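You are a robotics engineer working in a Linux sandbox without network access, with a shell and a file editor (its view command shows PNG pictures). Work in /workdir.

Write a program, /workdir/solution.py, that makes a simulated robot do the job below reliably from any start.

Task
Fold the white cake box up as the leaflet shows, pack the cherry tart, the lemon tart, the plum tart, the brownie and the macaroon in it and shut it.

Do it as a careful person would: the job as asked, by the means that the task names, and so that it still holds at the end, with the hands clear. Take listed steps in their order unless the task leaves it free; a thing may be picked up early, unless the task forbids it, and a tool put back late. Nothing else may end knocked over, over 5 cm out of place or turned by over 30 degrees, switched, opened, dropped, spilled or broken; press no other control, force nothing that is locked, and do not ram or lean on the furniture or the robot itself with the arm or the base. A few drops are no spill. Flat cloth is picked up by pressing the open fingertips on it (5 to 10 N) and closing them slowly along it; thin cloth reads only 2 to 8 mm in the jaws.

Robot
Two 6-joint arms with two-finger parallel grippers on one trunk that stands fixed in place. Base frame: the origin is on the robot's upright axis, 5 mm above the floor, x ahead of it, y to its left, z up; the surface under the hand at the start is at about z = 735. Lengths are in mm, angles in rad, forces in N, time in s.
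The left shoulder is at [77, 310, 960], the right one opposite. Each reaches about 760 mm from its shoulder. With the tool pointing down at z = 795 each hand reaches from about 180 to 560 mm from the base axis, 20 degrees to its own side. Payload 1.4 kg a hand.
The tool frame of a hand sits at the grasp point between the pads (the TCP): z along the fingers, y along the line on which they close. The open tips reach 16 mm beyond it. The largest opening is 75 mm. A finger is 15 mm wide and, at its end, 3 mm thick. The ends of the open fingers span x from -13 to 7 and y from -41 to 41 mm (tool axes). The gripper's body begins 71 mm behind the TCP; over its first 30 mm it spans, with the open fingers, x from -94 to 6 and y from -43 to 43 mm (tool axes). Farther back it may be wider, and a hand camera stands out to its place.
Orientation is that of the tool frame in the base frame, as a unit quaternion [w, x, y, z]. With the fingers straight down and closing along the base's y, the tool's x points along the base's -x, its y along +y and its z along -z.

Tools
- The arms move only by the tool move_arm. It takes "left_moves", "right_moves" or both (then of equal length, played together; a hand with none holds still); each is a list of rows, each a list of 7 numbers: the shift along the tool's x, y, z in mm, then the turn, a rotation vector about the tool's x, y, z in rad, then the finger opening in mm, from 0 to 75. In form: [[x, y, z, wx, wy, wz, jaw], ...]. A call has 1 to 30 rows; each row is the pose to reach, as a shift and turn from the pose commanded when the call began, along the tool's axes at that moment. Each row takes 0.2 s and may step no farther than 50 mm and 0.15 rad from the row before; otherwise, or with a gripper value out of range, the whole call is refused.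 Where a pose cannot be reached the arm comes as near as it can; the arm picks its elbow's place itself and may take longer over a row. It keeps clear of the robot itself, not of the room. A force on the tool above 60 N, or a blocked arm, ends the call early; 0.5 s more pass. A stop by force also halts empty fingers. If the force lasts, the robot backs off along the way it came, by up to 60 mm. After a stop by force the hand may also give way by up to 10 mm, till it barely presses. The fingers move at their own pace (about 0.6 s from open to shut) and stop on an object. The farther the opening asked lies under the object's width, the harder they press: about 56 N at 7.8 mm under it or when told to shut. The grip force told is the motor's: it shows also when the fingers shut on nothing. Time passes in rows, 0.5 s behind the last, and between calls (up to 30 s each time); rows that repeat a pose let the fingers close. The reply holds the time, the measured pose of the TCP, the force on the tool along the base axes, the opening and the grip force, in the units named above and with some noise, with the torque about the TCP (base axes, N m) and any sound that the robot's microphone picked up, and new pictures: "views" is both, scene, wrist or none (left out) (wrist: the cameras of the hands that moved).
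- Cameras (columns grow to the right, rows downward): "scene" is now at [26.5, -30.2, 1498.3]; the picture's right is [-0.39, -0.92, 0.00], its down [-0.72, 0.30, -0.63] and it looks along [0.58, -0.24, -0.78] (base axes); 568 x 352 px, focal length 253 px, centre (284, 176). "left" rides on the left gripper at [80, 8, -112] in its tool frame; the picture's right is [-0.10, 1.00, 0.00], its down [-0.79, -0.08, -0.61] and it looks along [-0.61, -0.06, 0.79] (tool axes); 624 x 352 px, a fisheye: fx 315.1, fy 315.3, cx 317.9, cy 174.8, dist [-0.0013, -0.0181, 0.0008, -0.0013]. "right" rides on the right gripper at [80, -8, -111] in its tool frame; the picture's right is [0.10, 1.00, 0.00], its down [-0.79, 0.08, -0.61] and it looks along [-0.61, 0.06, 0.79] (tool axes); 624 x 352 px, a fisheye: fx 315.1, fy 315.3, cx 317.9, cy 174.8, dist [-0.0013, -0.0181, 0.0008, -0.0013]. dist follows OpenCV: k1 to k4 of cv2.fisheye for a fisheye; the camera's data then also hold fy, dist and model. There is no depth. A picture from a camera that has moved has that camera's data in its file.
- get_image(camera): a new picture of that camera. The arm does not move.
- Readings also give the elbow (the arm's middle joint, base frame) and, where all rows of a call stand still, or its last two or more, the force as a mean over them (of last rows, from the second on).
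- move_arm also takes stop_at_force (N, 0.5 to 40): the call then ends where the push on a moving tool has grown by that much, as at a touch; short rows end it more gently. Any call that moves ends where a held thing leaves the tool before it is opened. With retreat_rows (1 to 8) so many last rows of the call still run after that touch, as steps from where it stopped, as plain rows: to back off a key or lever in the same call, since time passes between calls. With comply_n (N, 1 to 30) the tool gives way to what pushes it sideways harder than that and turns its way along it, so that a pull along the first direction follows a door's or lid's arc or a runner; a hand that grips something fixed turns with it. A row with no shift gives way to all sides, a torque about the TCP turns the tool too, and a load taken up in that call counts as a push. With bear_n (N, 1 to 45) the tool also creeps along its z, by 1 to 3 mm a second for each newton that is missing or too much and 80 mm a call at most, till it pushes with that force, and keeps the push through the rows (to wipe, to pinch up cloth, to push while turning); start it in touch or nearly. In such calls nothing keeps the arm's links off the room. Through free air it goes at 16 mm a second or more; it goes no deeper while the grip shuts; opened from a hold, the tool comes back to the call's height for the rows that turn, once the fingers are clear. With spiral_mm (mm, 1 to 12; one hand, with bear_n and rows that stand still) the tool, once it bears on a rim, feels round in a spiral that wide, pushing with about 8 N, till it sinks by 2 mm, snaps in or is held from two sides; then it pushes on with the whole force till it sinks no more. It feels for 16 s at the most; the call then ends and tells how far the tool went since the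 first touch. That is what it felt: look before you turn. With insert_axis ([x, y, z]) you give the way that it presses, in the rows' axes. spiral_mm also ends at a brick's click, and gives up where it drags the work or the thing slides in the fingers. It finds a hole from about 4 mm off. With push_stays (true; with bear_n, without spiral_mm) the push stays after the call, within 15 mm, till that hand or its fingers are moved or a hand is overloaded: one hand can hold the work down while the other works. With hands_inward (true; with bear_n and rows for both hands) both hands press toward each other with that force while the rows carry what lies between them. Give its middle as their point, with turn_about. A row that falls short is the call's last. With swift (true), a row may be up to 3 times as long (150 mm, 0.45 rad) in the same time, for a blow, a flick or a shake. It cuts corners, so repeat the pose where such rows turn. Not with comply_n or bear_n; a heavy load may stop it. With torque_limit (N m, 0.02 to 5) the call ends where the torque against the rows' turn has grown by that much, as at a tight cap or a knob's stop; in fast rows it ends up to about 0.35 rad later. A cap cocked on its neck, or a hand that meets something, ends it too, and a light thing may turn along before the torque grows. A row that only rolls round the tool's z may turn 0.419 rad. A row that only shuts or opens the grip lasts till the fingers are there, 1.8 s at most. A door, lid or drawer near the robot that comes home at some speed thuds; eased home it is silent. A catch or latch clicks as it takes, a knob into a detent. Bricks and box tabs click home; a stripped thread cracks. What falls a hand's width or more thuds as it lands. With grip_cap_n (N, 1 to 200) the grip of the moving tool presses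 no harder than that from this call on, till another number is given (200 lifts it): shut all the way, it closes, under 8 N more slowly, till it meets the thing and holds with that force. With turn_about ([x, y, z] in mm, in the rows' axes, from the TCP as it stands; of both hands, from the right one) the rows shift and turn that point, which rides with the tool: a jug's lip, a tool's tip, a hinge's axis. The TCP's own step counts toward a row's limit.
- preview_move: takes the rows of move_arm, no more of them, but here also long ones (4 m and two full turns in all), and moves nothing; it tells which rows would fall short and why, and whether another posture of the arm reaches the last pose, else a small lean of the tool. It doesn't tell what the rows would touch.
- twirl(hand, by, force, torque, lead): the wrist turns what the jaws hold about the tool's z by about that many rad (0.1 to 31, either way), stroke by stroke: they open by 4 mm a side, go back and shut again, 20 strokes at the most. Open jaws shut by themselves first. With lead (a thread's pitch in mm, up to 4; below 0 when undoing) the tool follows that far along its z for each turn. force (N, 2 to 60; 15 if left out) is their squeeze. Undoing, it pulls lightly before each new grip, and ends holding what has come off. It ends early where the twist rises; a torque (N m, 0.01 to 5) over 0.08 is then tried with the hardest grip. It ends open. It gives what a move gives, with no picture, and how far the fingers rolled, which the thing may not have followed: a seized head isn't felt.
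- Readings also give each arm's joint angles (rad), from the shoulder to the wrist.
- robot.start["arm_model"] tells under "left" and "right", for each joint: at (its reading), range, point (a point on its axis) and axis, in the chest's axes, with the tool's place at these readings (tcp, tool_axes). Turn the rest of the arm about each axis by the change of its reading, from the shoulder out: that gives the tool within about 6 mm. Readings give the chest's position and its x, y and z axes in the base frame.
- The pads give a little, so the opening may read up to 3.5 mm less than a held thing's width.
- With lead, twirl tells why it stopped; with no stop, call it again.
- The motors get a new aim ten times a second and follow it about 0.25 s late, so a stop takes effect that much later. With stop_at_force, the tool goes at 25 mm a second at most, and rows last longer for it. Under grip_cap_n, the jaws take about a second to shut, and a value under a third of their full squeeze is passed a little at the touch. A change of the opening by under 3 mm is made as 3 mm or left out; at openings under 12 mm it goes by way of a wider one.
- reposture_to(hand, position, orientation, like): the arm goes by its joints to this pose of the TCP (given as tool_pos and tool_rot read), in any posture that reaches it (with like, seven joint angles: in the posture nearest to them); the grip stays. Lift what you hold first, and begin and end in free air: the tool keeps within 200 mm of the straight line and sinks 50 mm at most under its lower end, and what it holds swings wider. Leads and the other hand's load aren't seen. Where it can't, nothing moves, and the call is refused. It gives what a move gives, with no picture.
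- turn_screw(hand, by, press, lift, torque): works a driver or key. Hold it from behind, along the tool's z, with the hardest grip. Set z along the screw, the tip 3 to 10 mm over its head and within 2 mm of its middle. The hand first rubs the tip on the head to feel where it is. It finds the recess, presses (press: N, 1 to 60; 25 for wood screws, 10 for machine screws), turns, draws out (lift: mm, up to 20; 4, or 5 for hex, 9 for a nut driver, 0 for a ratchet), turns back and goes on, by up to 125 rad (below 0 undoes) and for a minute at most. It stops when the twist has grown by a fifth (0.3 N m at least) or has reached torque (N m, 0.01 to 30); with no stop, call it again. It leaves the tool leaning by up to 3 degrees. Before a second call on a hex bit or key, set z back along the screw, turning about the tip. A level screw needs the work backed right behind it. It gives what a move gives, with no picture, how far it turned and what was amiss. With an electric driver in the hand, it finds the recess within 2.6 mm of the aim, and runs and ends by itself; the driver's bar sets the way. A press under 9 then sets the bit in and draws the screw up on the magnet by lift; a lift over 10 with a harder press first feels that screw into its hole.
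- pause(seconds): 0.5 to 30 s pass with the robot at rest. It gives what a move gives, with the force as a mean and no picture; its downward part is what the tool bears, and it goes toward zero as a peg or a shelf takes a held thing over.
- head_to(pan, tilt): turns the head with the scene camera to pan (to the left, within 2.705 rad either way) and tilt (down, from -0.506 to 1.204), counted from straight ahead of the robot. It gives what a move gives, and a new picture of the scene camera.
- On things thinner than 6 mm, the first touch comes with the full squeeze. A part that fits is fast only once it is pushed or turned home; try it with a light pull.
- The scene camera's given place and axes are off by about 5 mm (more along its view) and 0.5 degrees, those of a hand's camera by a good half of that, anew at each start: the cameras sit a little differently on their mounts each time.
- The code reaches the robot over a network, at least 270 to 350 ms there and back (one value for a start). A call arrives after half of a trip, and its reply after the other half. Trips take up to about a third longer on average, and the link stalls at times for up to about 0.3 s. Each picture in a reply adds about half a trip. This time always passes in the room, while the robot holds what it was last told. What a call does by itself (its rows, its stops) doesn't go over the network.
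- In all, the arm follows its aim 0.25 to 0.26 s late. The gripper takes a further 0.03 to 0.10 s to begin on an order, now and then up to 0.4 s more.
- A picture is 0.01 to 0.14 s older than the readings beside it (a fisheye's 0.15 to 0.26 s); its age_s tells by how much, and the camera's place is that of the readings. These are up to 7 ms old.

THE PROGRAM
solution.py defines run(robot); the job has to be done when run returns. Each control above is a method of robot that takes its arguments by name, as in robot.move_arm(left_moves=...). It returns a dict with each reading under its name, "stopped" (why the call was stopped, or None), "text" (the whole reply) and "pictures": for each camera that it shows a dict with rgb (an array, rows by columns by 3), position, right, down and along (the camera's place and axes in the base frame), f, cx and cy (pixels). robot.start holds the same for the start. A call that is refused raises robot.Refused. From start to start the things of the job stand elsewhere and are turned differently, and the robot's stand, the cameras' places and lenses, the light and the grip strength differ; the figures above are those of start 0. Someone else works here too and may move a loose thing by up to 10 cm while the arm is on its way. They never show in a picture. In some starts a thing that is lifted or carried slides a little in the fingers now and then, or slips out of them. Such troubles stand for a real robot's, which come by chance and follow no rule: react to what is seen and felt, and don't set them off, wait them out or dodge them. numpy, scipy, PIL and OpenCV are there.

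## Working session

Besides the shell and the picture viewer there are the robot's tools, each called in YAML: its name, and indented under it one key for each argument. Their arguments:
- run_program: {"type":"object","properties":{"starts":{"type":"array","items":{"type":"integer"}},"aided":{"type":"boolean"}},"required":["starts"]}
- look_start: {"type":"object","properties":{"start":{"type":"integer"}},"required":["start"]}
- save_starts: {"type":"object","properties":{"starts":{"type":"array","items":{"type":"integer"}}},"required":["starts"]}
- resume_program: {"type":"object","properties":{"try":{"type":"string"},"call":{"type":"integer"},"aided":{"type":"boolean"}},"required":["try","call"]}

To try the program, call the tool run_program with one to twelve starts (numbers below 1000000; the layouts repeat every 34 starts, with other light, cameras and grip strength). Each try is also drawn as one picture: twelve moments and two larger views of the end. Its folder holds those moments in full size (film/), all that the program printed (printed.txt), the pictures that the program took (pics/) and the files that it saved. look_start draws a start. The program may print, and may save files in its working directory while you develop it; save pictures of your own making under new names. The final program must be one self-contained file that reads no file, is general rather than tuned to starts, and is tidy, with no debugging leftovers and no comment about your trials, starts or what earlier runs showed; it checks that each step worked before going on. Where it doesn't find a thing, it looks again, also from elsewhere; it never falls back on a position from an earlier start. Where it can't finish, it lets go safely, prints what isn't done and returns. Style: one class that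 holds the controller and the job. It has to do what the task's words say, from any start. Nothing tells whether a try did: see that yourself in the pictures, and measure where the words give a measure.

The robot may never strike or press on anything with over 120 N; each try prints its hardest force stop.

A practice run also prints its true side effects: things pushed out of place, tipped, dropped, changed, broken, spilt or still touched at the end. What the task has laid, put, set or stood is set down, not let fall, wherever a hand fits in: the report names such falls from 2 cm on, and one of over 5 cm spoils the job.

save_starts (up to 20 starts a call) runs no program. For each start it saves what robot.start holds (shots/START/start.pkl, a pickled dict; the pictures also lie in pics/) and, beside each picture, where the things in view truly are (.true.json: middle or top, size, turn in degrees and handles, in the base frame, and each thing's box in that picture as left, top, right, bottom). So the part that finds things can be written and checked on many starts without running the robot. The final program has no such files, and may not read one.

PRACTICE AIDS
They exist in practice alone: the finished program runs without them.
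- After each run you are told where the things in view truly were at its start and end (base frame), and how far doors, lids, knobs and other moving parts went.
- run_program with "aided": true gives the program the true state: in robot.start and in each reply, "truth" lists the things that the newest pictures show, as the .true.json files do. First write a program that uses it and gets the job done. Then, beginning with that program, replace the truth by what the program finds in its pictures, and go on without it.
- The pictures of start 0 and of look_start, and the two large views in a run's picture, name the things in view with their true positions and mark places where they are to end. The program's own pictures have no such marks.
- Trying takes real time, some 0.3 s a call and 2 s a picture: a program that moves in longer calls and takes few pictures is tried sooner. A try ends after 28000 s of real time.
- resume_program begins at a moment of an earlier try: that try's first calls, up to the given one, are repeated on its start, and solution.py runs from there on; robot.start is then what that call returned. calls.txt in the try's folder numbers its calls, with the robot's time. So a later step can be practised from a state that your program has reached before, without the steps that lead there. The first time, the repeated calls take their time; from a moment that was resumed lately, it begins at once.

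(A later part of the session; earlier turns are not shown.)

```bash
cd /workdir/dev; sed -n 1,215p p1_arm.py
```

```text
class CakeBoxPacker:
    def __init__(self, robot):
        self.robot = robot
        self.reading = dict(robot.start)
        self.chest = np.array([0, 0, robot.start['chest position'][2]])
        self.mount = {hand: np.zeros(3) for hand in HANDS}
        self.x = np.zeros(35 + len(NAMES))
        offsets = [.015, .025, .025, .035, .035, .05]
        self.P = np.diag(np.r_[[300, 300, 12, .001, .001, 2], offsets, SLACK_SD, offsets, SLACK_SD,
                               [5, 5, 7, .009, .009, .009], [.01] * (len(NAMES) - 1)] ** 2)
        self.x[[*PLACE, 2]] = *WORKPLACE, 740.
        self.aim, self.goal = {}, {}
        for hand in HANDS:
            self.aim[hand], self.goal[hand] = self.joints(hand), Way(self.tool(hand), 75.)
        self.rims = self.rim_points()
        self.skin = self.skin_points()
        self.hulls = [ConvexHull(part).equations for part in [FINGER] + BODY]
        self.scenery = {}
        self.table = self.free = np.full(GRID.shape[:2], 100, np.float32)
        self.calibrated, self.adrift = set(), set()
        self.board = np.zeros(GRID.shape[:2], bool)
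        self.white, self.loose, self.packed = {}, {}, {}
        self.clicks = self.failures = 0
        self.slippery = False

    # ------------------------------------------------------------------ kinematics

    def forward(self, hand, q):
        """The tool's pose at these joint angles, the Jacobian, and a point on each joint's axis."""
        R, t = np.eye(3), self.chest
        points, axes = np.empty((6, 3)), np.empty((6, 3))
        for i in range(6):
            points[i], axes[i] = R @ AXIS_POINTS[i] + t, R @ AXES[i]
            R = R @ rotation(AXES[i] * q[i])
            t = points[i] - R @ AXIS_POINTS[i]
        mirror = MIRROR[hand]
        tool = mirror @ pose(R, t) @ TOOL @ mirror
        points, axes = apply(mirror, points), apply(mirror, axes) * mirror[1, 1]
        return tool, np.vstack([np.cross(axes, tool[:3, 3] - points).T, axes.T]), points

    def solve(self, hand, target, leeway=0.):
        """The joint readings that truly put the tool at the target; None if there are none."""
        M = MIRROR[hand] @ nudged(target, -self.x[SLACK[hand]]) @ MIRROR[hand] @ inverse(TOOL)
        wrist = apply(M, AXIS_POINTS[5]) - self.chest - AXIS_POINTS[0]
        swing = np.arctan2(wrist[1], wrist[0])
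        R = rotation(-swing * UP) @ M[:3, :3]
        pitch, bend, roll = np.arctan2(R[0, 1], R[2, 1]), np.arccos(np.clip(R[1, 1], -1, 1)), np.arctan2(R[1, 0], -R[1, 2])
        pitch = (pitch + np.pi / 2) % (2 * np.pi) - np.pi / 2
        out, up = np.hypot(*wrist[:2]) - 20 - 74 * np.sin(pitch), wrist[2] - 74 * np.cos(pitch)
        upper, fore, kink = 264., np.hypot(60, 245), np.arctan2(60, 245)
        cosine = (out ** 2 + up ** 2 - upper ** 2 - fore ** 2) / (2 * upper * fore)
        if abs(cosine) > 1:
            return None
        elbow = np.arccos(cosine)
        shoulder = np.arctan2(out, up) - np.arctan2(fore * np.sin(elbow), upper + fore * cosine)
        q = np.array([swing, shoulder, elbow + kink, pitch - shoulder - elbow - kink, bend, roll]) - self.x[OFFSETS[hand]]
        return q if np.all((q > SPAN[0] - leeway) & (q < SPAN[1] + leeway)) else None

    def joints(self, hand):
        return np.delete(self.reading[hand + '_joint angles'], 2)

    def read_tool(self, hand):
        return pose(self.forward(hand, self.joints(hand))[0][:3, :3], self.reading[hand + '_tool_pos'])

    def tool(self, hand, x=None):
        """Where the tool truly is, as far as the filter knows."""
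        x = self.x if x is None else x
        q = self.joints(hand)
        bent = gap(self.forward(hand, q)[0], self.forward(hand, q + x[OFFSETS[hand]])[0])
        return nudged(nudged(self.read_tool(hand), bent), x[SLACK[hand]])

    # ------------------------------------------------------------------ motion

    def call(self, name, **arguments):
        before = {hand: self.read_tool(hand) for hand in HANDS}
        reply = getattr(self.robot, name)(**arguments)
        self.reading.update(reply)
        self.clicks += sum(line.count('click') for line in reply['text'].splitlines() if line.startswith('heard'))
        for hand in HANDS:
            moved = gap(before[hand], self.read_tool(hand))
            keep = np.exp(-np.linalg.norm(moved[:3]) / 200 - np.linalg.norm(moved[3:]))
            part = SLACK[hand]
            self.x[part] *= keep
            self.P[part] *= keep
            self.P[:, part] *= keep
            self.P[part, part] += np.diag((1 - keep ** 2) * SLACK_SD ** 2)
        return reply

    def rows(self, hand, ways, speed):
        """Waypoints cut into steps of one row each."""
        rows, here = [], self.goal[hand]
        for way in ways:
            way = way._replace(jaw=here.jaw if way.jaw is None else way.jaw)
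            twist, stride = gap(here.pose, way.pose), .2 * (way.speed or speed)
            count = int(np.ceil(max(np.linalg.norm(twist[:3]) / min(stride, 40), np.abs(way.push - here.push)[:3].max() / 8,
                                    np.linalg.norm(twist[3:]) / min(.12, stride / 120), 1)))
            rows += [Way(nudged(here.pose, twist * share), way.jaw, here.push + (way.push - here.push) * share)
                     for share in np.arange(1, count + 1) / count]
            here = way
        return rows

    def give(self, hand, q, push):
        """How far the soft joints give under a push."""
        return push @ self.forward(hand, q)[1] / STIFFNESS if push.any() else np.zeros(6)

    def sprung(self, hand, q, push):
        """The command under which the joints rest at q and exert the push, or as much of it as they may."""
        give = self.give(hand, q, push)
        return q + give * MOST_GIVE / max(MOST_GIVE, *np.abs(give))

    def aims(self, hand, rows):
        """The joint angles to command for the rows, each joint led by its friction."""
        aims, at, lead = [], self.joints(hand), 0.
        for row in rows:
            q = self.solve(hand, row.pose, leeway=.1)
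            if q is None:
                raise Trouble(f'the {hand} arm cannot reach a pose')
            want = np.clip((q - at) / .003, -1, 1)
            lead = np.where(np.abs(want) > .1, want, .6 * lead)
            at = np.clip(at, q + (lead - 1) * JOINT_LAG, q + (lead + 1) * JOINT_LAG)
            aims.append(self.sprung(hand, q, row.push) + lead * JOINT_LAG)
        return np.clip(aims, SPAN[0] + .004, SPAN[1] - .004)

    def note_halt(self, hands):
        """After a stop the robot commands the hands to where they are."""
        for hand in hands:
            self.aim[hand], self.goal[hand] = self.joints(hand), Way(self.tool(hand), self.goal[hand].jaw)
            self.adrift.add(hand)

    def move(self, speed=200., hold=0, views=None, grip=None, slips=4, **ways):
        """Takes one or both hands through their waypoints, and holds the last for some rows.

        The robot stops when the card slides out of a grip; the move is then taken up again, so many times at most.
        """
        rows = {hand: self.rows(hand, way, speed) for hand, way in ways.items()}
        count = max(map(len, rows.values())) + hold
        rows = {hand: own + own[-1:] * (count - len(own)) for hand, own in rows.items()}
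        aims = {hand: np.vstack([self.aim[hand], self.aims(hand, own)]) for hand, own in rows.items()}
        poses = {hand: [self.forward(hand, q)[0] for q in own] for hand, own in aims.items()}
        places = [0.]
        for k in range(count):
            size = np.max([np.linalg.norm(gap(own[k], own[k + 1]).reshape(2, 3), axis=1) / [48, .144] for own in poses.values()])
            places += list(np.linspace(k, k + 1, int(size) + 2)[1:])
        for first in range(1, len(places), 30):
            part = places[first:first + 30]
            arguments = {'views': views} if views and part[-1] == count else {}
            if grip:
                arguments['grip_cap_n'] = grip
            sent = {hand: np.transpose([np.interp(part, range(count + 1), own) for own in aims[hand].T]) for hand in rows}
            for hand in rows:
                back = inverse(self.forward(hand, self.aim[hand])[0])
                moves = [back @ self.forward(hand, q)[0] for q in sent[hand]]
                arguments[hand + '_moves'] = [[*map(float, M[:3, 3]), *map(float, rotvec(M[:3, :3])),
                                               float(rows[hand][int(np.ceil(place)) - 1].jaw)] for M, place in zip(moves, part)]
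            reply = self.call('move_arm', **arguments)
            for hand in rows:
                self.aim[hand], self.goal[hand] = sent[hand][-1], rows[hand][int(np.ceil(part[-1])) - 1]
            if reply['stopped'] or 'out of reach' in reply['text']:
                rest = {hand: [way] for hand, way in self.goal.items() if way.push.any()}
                self.note_halt(HANDS if reply['stopped'] else rows)
                slip = re.search(r'row (\d+).*left the tool', reply['stopped'] or '')
                if not (slip and slips):
                    raise Trouble(f"a move ended early ({reply['stopped'] or 'out of reach'})")
                done = min(int(part[int(slip[1]) - 1]), count - 1)
                return self.move(speed, 0, views, grip, slips - 1, **rest | {hand: own[done:] for hand, own in rows.items()})
        return reply

    # ------------------------------------------------------------------ keeping clear

    @staticmethod
    def skin_points():
        """Points all over the flat blank, for each panel."""
        skin = {}
        for name, (_, _, _, outline) in PANELS.items():
            low, high = np.min(outline, 0) + .5, np.max(outline, 0) - .5
            grid = np.stack(np.meshgrid(*(np.linspace(a, b, int((b - a) / 11) + 2) for a, b in zip(low, high))), -1)
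            grid = grid.reshape(-1, 2)[inside(outline, grid.reshape(-1, 2))]
            skin[name] = np.c_[grid, np.full(len(grid), CARD / 2)]
        return skin

    def box_points(self, x=None):
        box = self.box(x)
        return np.vstack([apply(box @ M, self.skin[name]) for name, M in self.panel_poses(x).items()])

    def arm_points(self, hand, way=None):
        """Points all over a hand and points along its arm's links: as they are now, or at a waypoint."""
        q = self.joints(hand) if way is None else self.solve(hand, way.pose, leeway=.1)
        tool, _, joints = self.forward(hand, q + self.x[OFFSETS[hand]])
        finger = FILLED[0] + [0, (way or self.goal[hand]).jaw / 2, 0]
        return (apply(tool, np.vstack([finger, finger * [1, -1, 1], *FILLED[1:]])),
                np.linspace(joints[1:4], joints[2:5], 6).reshape(-1, 3))

    def off_trunk(self, hand, way):
        """How far from the trunk the hand is commanded at a waypoint."""
        q = self.solve(hand, way.pose, leeway=.1)
        if q is None:
            return -1000.
        x, y, z = (apply(self.forward(hand, self.sprung(hand, q, way.push))[0], np.vstack(self.hand_parts(way.jaw))) - self.chest).T
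        return np.max([x - 178, np.minimum(z + 50, x - 110), np.abs(y) - 470], 0).min()

    def clearance(self, hand, way, points, other=None):
        """How far a hand and its arm stay from the points, the trunk and the other arm (at a waypoint, if given)."""
        to_trunk = self.off_trunk(hand, way)
        if to_trunk < -100:
            return to_trunk
        other_parts, other_links = self.arm_points(OTHER[hand], other)
        local = apply(inverse(way.pose), np.vstack([points, other_parts]))
        local = local[np.abs(local - [0, 0, -87]).max(1) < 170]
        finger = np.c_[local[:, 0], np.abs(local[:, 1]) - way.jaw / 2, local[:, 2]]
        room = [(own @ hull[:, :3].T + hull[:, 3]).max(1).min(initial=60)
                for own, hull in zip([finger] + [local] * len(BODY), self.hulls)]
        parts, links = self.arm_points(hand, way)
        high = points[points[:, 2] > links[:, 2].min() - 110]
        room += [cdist(links, high).min(initial=110) - 50, cdist(links, other_links).min() - 100,
```

```bash
cd /workdir/dev; ./mk.sh; cat > t_press.py <<'E'
from ov import *
for run,n in (('155_start50',59),('148_start105',8),('155_start108',8),('148_start100',8)):
    s,r,e=at(load(runs(run)[0]),n)
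    print(run,s.x[S.PLACE]*[1,1,57.3])
    for name in ('sideR','sideL','wingR','wingL','flap','top'):
        room,st=s.flap_stance(name)
        if room<-50: print(name,'none'); continue
        at_=S.partial(s.astride,s.crease(name),st,27); out=[]
        for P in (30,40,50):
            w=at_(-2,75,press=P,share=.3,shove=P/6); q=s.solve(st.hand,w.pose,.1); g=s.give(st.hand,q,w.push); c=q+g
            out.append(f'P{P} tr{s.off_trunk(st.hand,w):.0f} give{(g*100).round().astype(int).tolist()} span{min((c-S.SPAN[0]).min(),(S.SPAN[1]-c).min()):.2f}')
        print(' ',name,S.short(st),round(room),*out[::2])
E
python3 t_press.py; grep -h "!!" ../runs/15[0-7]*/notes.txt | cut -c1-150 | head; python3 - <<'E'
import pickle
L=pickle.load(open('/workdir/runs/157_start50/log.pkl','rb'))
print(L[0][1]['arm_model']['right'] if 'arm_model' in L[0][1] else L[0][1].keys())
E
```

```text
155_start50 [434.7  57.5 182.2]
  sideR r+1/50/0 -16 P30 tr54 give[-3, 20, 9, -13, -6, -2] span0.56 P50 tr36 give[-5, 34, 15, -21, -10, -3] span0.51
  sideL l+1/-50/22 12 P30 tr203 give[1, 22, 12, 6, 7, -1] span0.42 P50 tr133 give[2, 36, 20, 10, 12, -2] span0.38
  wingR r+1/25/0 -31 P30 tr62 give[-1, 13, 6, -10, -11, -2] span0.97 P50 tr44 give[-2, 22, 10, -17, -18, -3] span0.93
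  wingL r+1/0/0 20 P30 tr208 give[1, 22, 12, 10, 16, -3] span0.33 P50 tr135 give[2, 37, 21, 17, 27, -4] span0.27
  flap r-1/0/0 49 P30 tr146 give[3, 17, 8, -14, -1, 2] span0.91 P50 tr120 give[5, 28, 13, -23, -1, 3] span0.95
  top l+1/0/22 23 P30 tr41 give[3, 15, 9, 10, -6, 1] span0.89 P50 tr-3 give[4, 25, 14, 17, -10, 1] span0.84
148_start105 [ 351.9 -301.   202.1]
  sideR r-1/-50/0 2 P30 tr30 give[1, 9, 3, -13, 8, 2] span0.60 P50 tr25 give[2, 15, 6, -22, 14, 3] span0.57
  sideL r+1/0/0 47 P30 tr147 give[-1, 18, 10, 2, 16, -3] span0.81 P50 tr80 give[-1, 29, 17, 4, 26, -4] span0.80
  wingR r-1/0/0 40 P30 tr83 give[2, 15, 6, -14, 5, 2] span1.08 P50 tr67 give[4, 25, 11, -23, 8, 3] span1.04
  wingL r+1/-25/0 23 P30 tr213 give[-2, 21, 11, -3, 14, -2] span0.50 P50 tr140 give[-4, 35, 18, -6, 23, -4] span0.49
  flap r-1/25/0 21 P30 tr132 give[2, 21, 11, -2, -14, 2] span0.48 P50 tr93 give[3, 35, 18, -3, -23, 4] span0.49
  top r+1/0/0 25 P30 tr17 give[-2, 12, 6, -12, 5, -2] span0.85 P50 tr6 give[-3, 19, 9, -21, 8, -3] span0.81
155_start108 [ 475.4 -117.1  190.6]
  sideR r-1/25/22 -7 P30 tr102 give[-1, 14, 5, -18, -7, 0] span0.03 P50 tr91 give[-2, 23, 9, -30, -11, 1] span0.03
sideL none
wingR none
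wingL none
  flap r-1/25/0 39 P30 tr203 give[3, 19, 9, -15, -9, 2] span0.56 P50 tr173 give[5, 32, 15, -26, -14, 3] span0.56
  top r+1/0/12 31 P30 tr108 give[-3, 21, 11, 2, 3, -1] span0.59 P50 tr72 give[-5, 35, 19, 4, 5, -1] span0.57
148_start100 [ 443.2 -154.2  206.2]
  sideR r-1/0/0 26 P30 tr90 give[0, 11, 4, -12, 13, 2] span0.74 P50 tr82 give[0, 19, 7, -20, 22, 4] span0.72
sideL none
  wingR r-1/25/22 18 P30 tr112 give[2, 15, 7, 4, -11, 0] span0.94 P50 tr74 give[3, 25, 12, 6, -18, 0] span0.89
wingL none
  flap r-1/0/22 31 P30 tr175 give[3, 23, 13, 16, 3, 0] span0.59 P50 tr124 give[5, 38, 22, 27, 4, 0] span0.48
  top r+1/0/0 26 P30 tr93 give[-3, 18, 8, -16, 4, -2] span0.78 P50 tr77 give[-5, 29, 14, -27, 7, -3] span0.79
  8 !! right hand out of reach, approached as far as the arm can: row 17 (row 17: the arm would meet the other arm; short by 22.0 mm and 0.017 rad) ho
{'at': [0.88191, 0.51749, 0.0, 1.23552, 1.38213, 1.56259, 0.87755], 'range': [[-2.58309, 3.01942], [-1.53589, 2.05949], [0.0, 0.0], [0.03491, 3.05433], [-1.53589, 1.53589], [0.03491, 3.10669], [-2.05949, 2.05949]], 'point': [[60.0, -300.0, -40.9], [72.7, -284.5, 0.0], [72.7, -284.5, 0.0], [155.7, -183.7, 229.4], [315.8, 10.7, 244.1], [341.2, 41.5, 170.3], [316.0, 11.4, 134.8]], 'axis': [[0.0, 0.0, 1.0], [-0.772, 0.6357, 0.0], [0.0, 0.0, 0.0], [-0.772, 0.6357, 0.0], [-0.772, 0.6357, 0.0], [-0.6357, -0.7719, -0.0066], [-0.0022, 0.0103, -0.9999]], 'slides': [False, False, False, False, False, False, False], 'tcp': [271.7, 12.5, 3.9], 'tool_axes': [[-1.0, -0.0044, 0.0022], [-0.0044, 0.9999, 0.0103], [-0.0022, 0.0103, -0.9999]]}
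```

```bash
cd /workdir/dev; python3 - <<'E'
from ed import sub
sub('e_var.py',"if now['w']<jaw+2.5: tag='SLIP' if now['g']<3 else 'end'; break","if now['g']<3: tag='SLIP'; break")
sub('e_var.py',"np.arange(.7,upto+3,.9)","np.arange(1.2,upto+3,1.5)")
sub('e_var.py',"    s.park('left')\n","    s.park('left'); s.park('right')\n")
sub('e_var.py',"        try: trial(","        s.park(OTHER[stance.hand])\n        try: trial(")
E
cp e_var.py e_x.py; echo "MOST_GIVE=.42
TRIALS=[('wingL',30,-.7,4,18),('wingL',40,-.7,5,24),('wingL',48,-.7,7,30),('sideL',40,-.7,5,24),('sideL',48,-.7,7,30)]" >> e_x.py; ./mk.sh dev/e_x.py runs/155_start50 59
```

```text
(no output)
```

resume_program:
  try: "155_start50"
  call: 59
  aided: true

```text
start 50: the program ran to its end; ended at 285 s after 49 calls; force stops 0; side effects: none; picture: runs/158_start50/film.png
truly, at the start (base frame, mm): white cake box middle [495.0, -22.0, 750.0], turned -178.0 degrees; cherry tart middle [531.0, 290.0, 771.0], turned -25.0 degrees; white cake box inside top [495.0, -24.0, 751.0], turned -178.0 degrees; lemon tart middle [459.0, 325.0, 771.0], turned 12.0 degrees; plum tart middle [388.0, 360.0, 771.0], turned 49.0 degrees; brownie middle [532.0, 373.0, 772.0], turned -17.0 degrees; macaroon middle [451.0, 412.0, 773.0], turned -25.0 degrees; white cake box right side middle [378.0, -26.0, 750.0], turned to 0.0 degrees (shut 90.0, open 0.0); white cake box right front ear middle [374.0, 83.0, 750.0], turned to 0.0 degrees (shut 90.0, open 0.0); white cake box right back ear middle [382.0, -133.0, 750.0], turned to 0.0 degrees (shut 90.0, open 0.0); white cake box front wall middle [491.0, 85.0, 750.0], turned to -0.0 degrees (shut 90.0, open 0.0); white cake box wall top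 middle [490.0, 109.0, 750.0], turned to -0.0 degrees (shut 90.0, open 0.0); white cake box inner wall middle [489.0, 132.0, 750.0], turned to 0.0 degrees (shut 90.0, open 0.0); cooling board middle [475.0, 359.0, 754.0], turned 65.0 degrees; white cake box back wall middle [499.0, -129.0, 750.0], turned to -0.0 degrees (shut 90.0, open 0.0); white cake box right lid wing middle [395.0, -238.0, 750.0], turned to 0.0 degrees (shut 90.0, open 0.0)
truly, at the end (base frame, mm): white cake box middle [433.0, 65.0, 750.0], turned -177.0 degrees; cherry tart middle [531.0, 290.0, 771.0], turned -25.0 degrees; white cake box inside top [433.0, 64.0, 752.0], turned -177.0 degrees; lemon tart middle [459.0, 325.0, 771.0], turned 12.0 degrees; plum tart middle [388.0, 360.0, 771.0], turned 49.0 degrees; brownie middle [532.0, 373.0, 772.0], turned -17.0 degrees; macaroon middle [451.0, 412.0, 773.0], turned -25.0 degrees; white cake box right side middle [316.0, 59.0, 750.0], turned to 0.0 degrees (shut 90.0, open 0.0); white cake box front wall middle [428.0, 172.0, 750.0], turned to 0.0 degrees (shut 90.0, open 0.0); white cake box right front ear middle [311.0, 168.0, 750.0], turned to 0.0 degrees (shut 90.0, open 0.0); white cake box wall top middle [427.0, 196.0, 750.0], turned to -0.0 degrees (shut 90.0, open 0.0); white cake box inner wall middle [425.0, 220.0, 750.0], turned to -0.0 degrees (shut 90.0, open 0.0); white cake box back wall middle [439.0, -42.0, 750.0], turned to -0.0 degrees (shut 90.0, open 0.0); white cake box right back ear middle [322.0, -47.0, 750.0], turned to 0.1 degrees (shut 90.0, open 0.0); white cake box left side middle [550.0, 71.0, 750.0], turned to 0.1 degrees (shut 90.0, open 0.0); white cake box left front ear middle [544.0, 180.0, 750.0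], turned to 0.0 degrees (shut 90.0, open 0.0)
truly, parts that move: white cake box right side turns from 90 (shut) to 0 (open) degrees: 0 at the start, 0 to 0.1 on the way, 0 at the end; white cake box right front ear turns from 90 (shut) to 0 (open) degrees: 0 at the start, 0 to 0.1 on the way, 0 at the end; white cake box right back ear turns from 90 (shut) to 0 (open) degrees: 0 at the start, 0 to 0.1 on the way, 0.1 at the end; white cake box front wall turns from 90 (shut) to 0 (open) degrees: -0 at the start, -0 to 0.2 on the way, 0 at the end; white cake box wall top turns from 90 (shut) to 0 (open) degrees: -0 at the start, -0 to -0 on the way, -0 at the end; white cake box inner wall turns from 90 (shut) to 0 (open) degrees: 0 at the start, 0 to 0 on the way, -0 at the end; white cake box back wall turns from 90 (shut) to 0 (open) degrees: -0 at the start, -0.1 to -0 on the way, -0 at the end; white cake box right lid wing turns from 90 (shut) to 0 (open) degrees: 0 at the start, 0 to 0.1 on the way, 0.1 at the end
```

```bash
cd /workdir; cat runs/158*/notes.txt | cut -c1-220
```

```text
 62   see 0.92   ERR box[ 2.6 -6.3 -2. ] -0.7 t0
 74   drift 15
 75 wingL r+1/25/0 P30 dt-0.7 S4 | lvl -3.0 w64 g17 M-0.1 | SLIP a 11 w64 g17 out -7 F[ 3. 29.] set 0.2
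 88   drift 17
 89 wingL r+1/25/0 P40 dt-0.7 S5 | lvl -3.0 w65 g20 M-0.0 | SLIP a 12 w64 g21 out -9 F[12. 41.] set 0.2
 98 !! stopped in row 1 (right hand): the arm was blocked (hand on something outsi trial
 98 wingL [48, -0.7, 7, 30] a move ended early (stopped in row 1 (right hand): the arm was blocked (hand on something outside); the commanded pose i
107   see 0.99 wingL=0   ERR box[ 3.2 -6.6 -2.4] -1.2 t0
108   see 0.99 wingL=-1 moved [ 3.3 -0.8 -0.5]  ERR box[ 6.4 -7.4 -2.2] -1.7 t0
108 no room sideL
108 no room sideL
108 END t 285 cpu 2
```

```bash
cd /workdir/dev; ./mk.sh; cat exp.py
```

```text
def exp(s): s.work()
```

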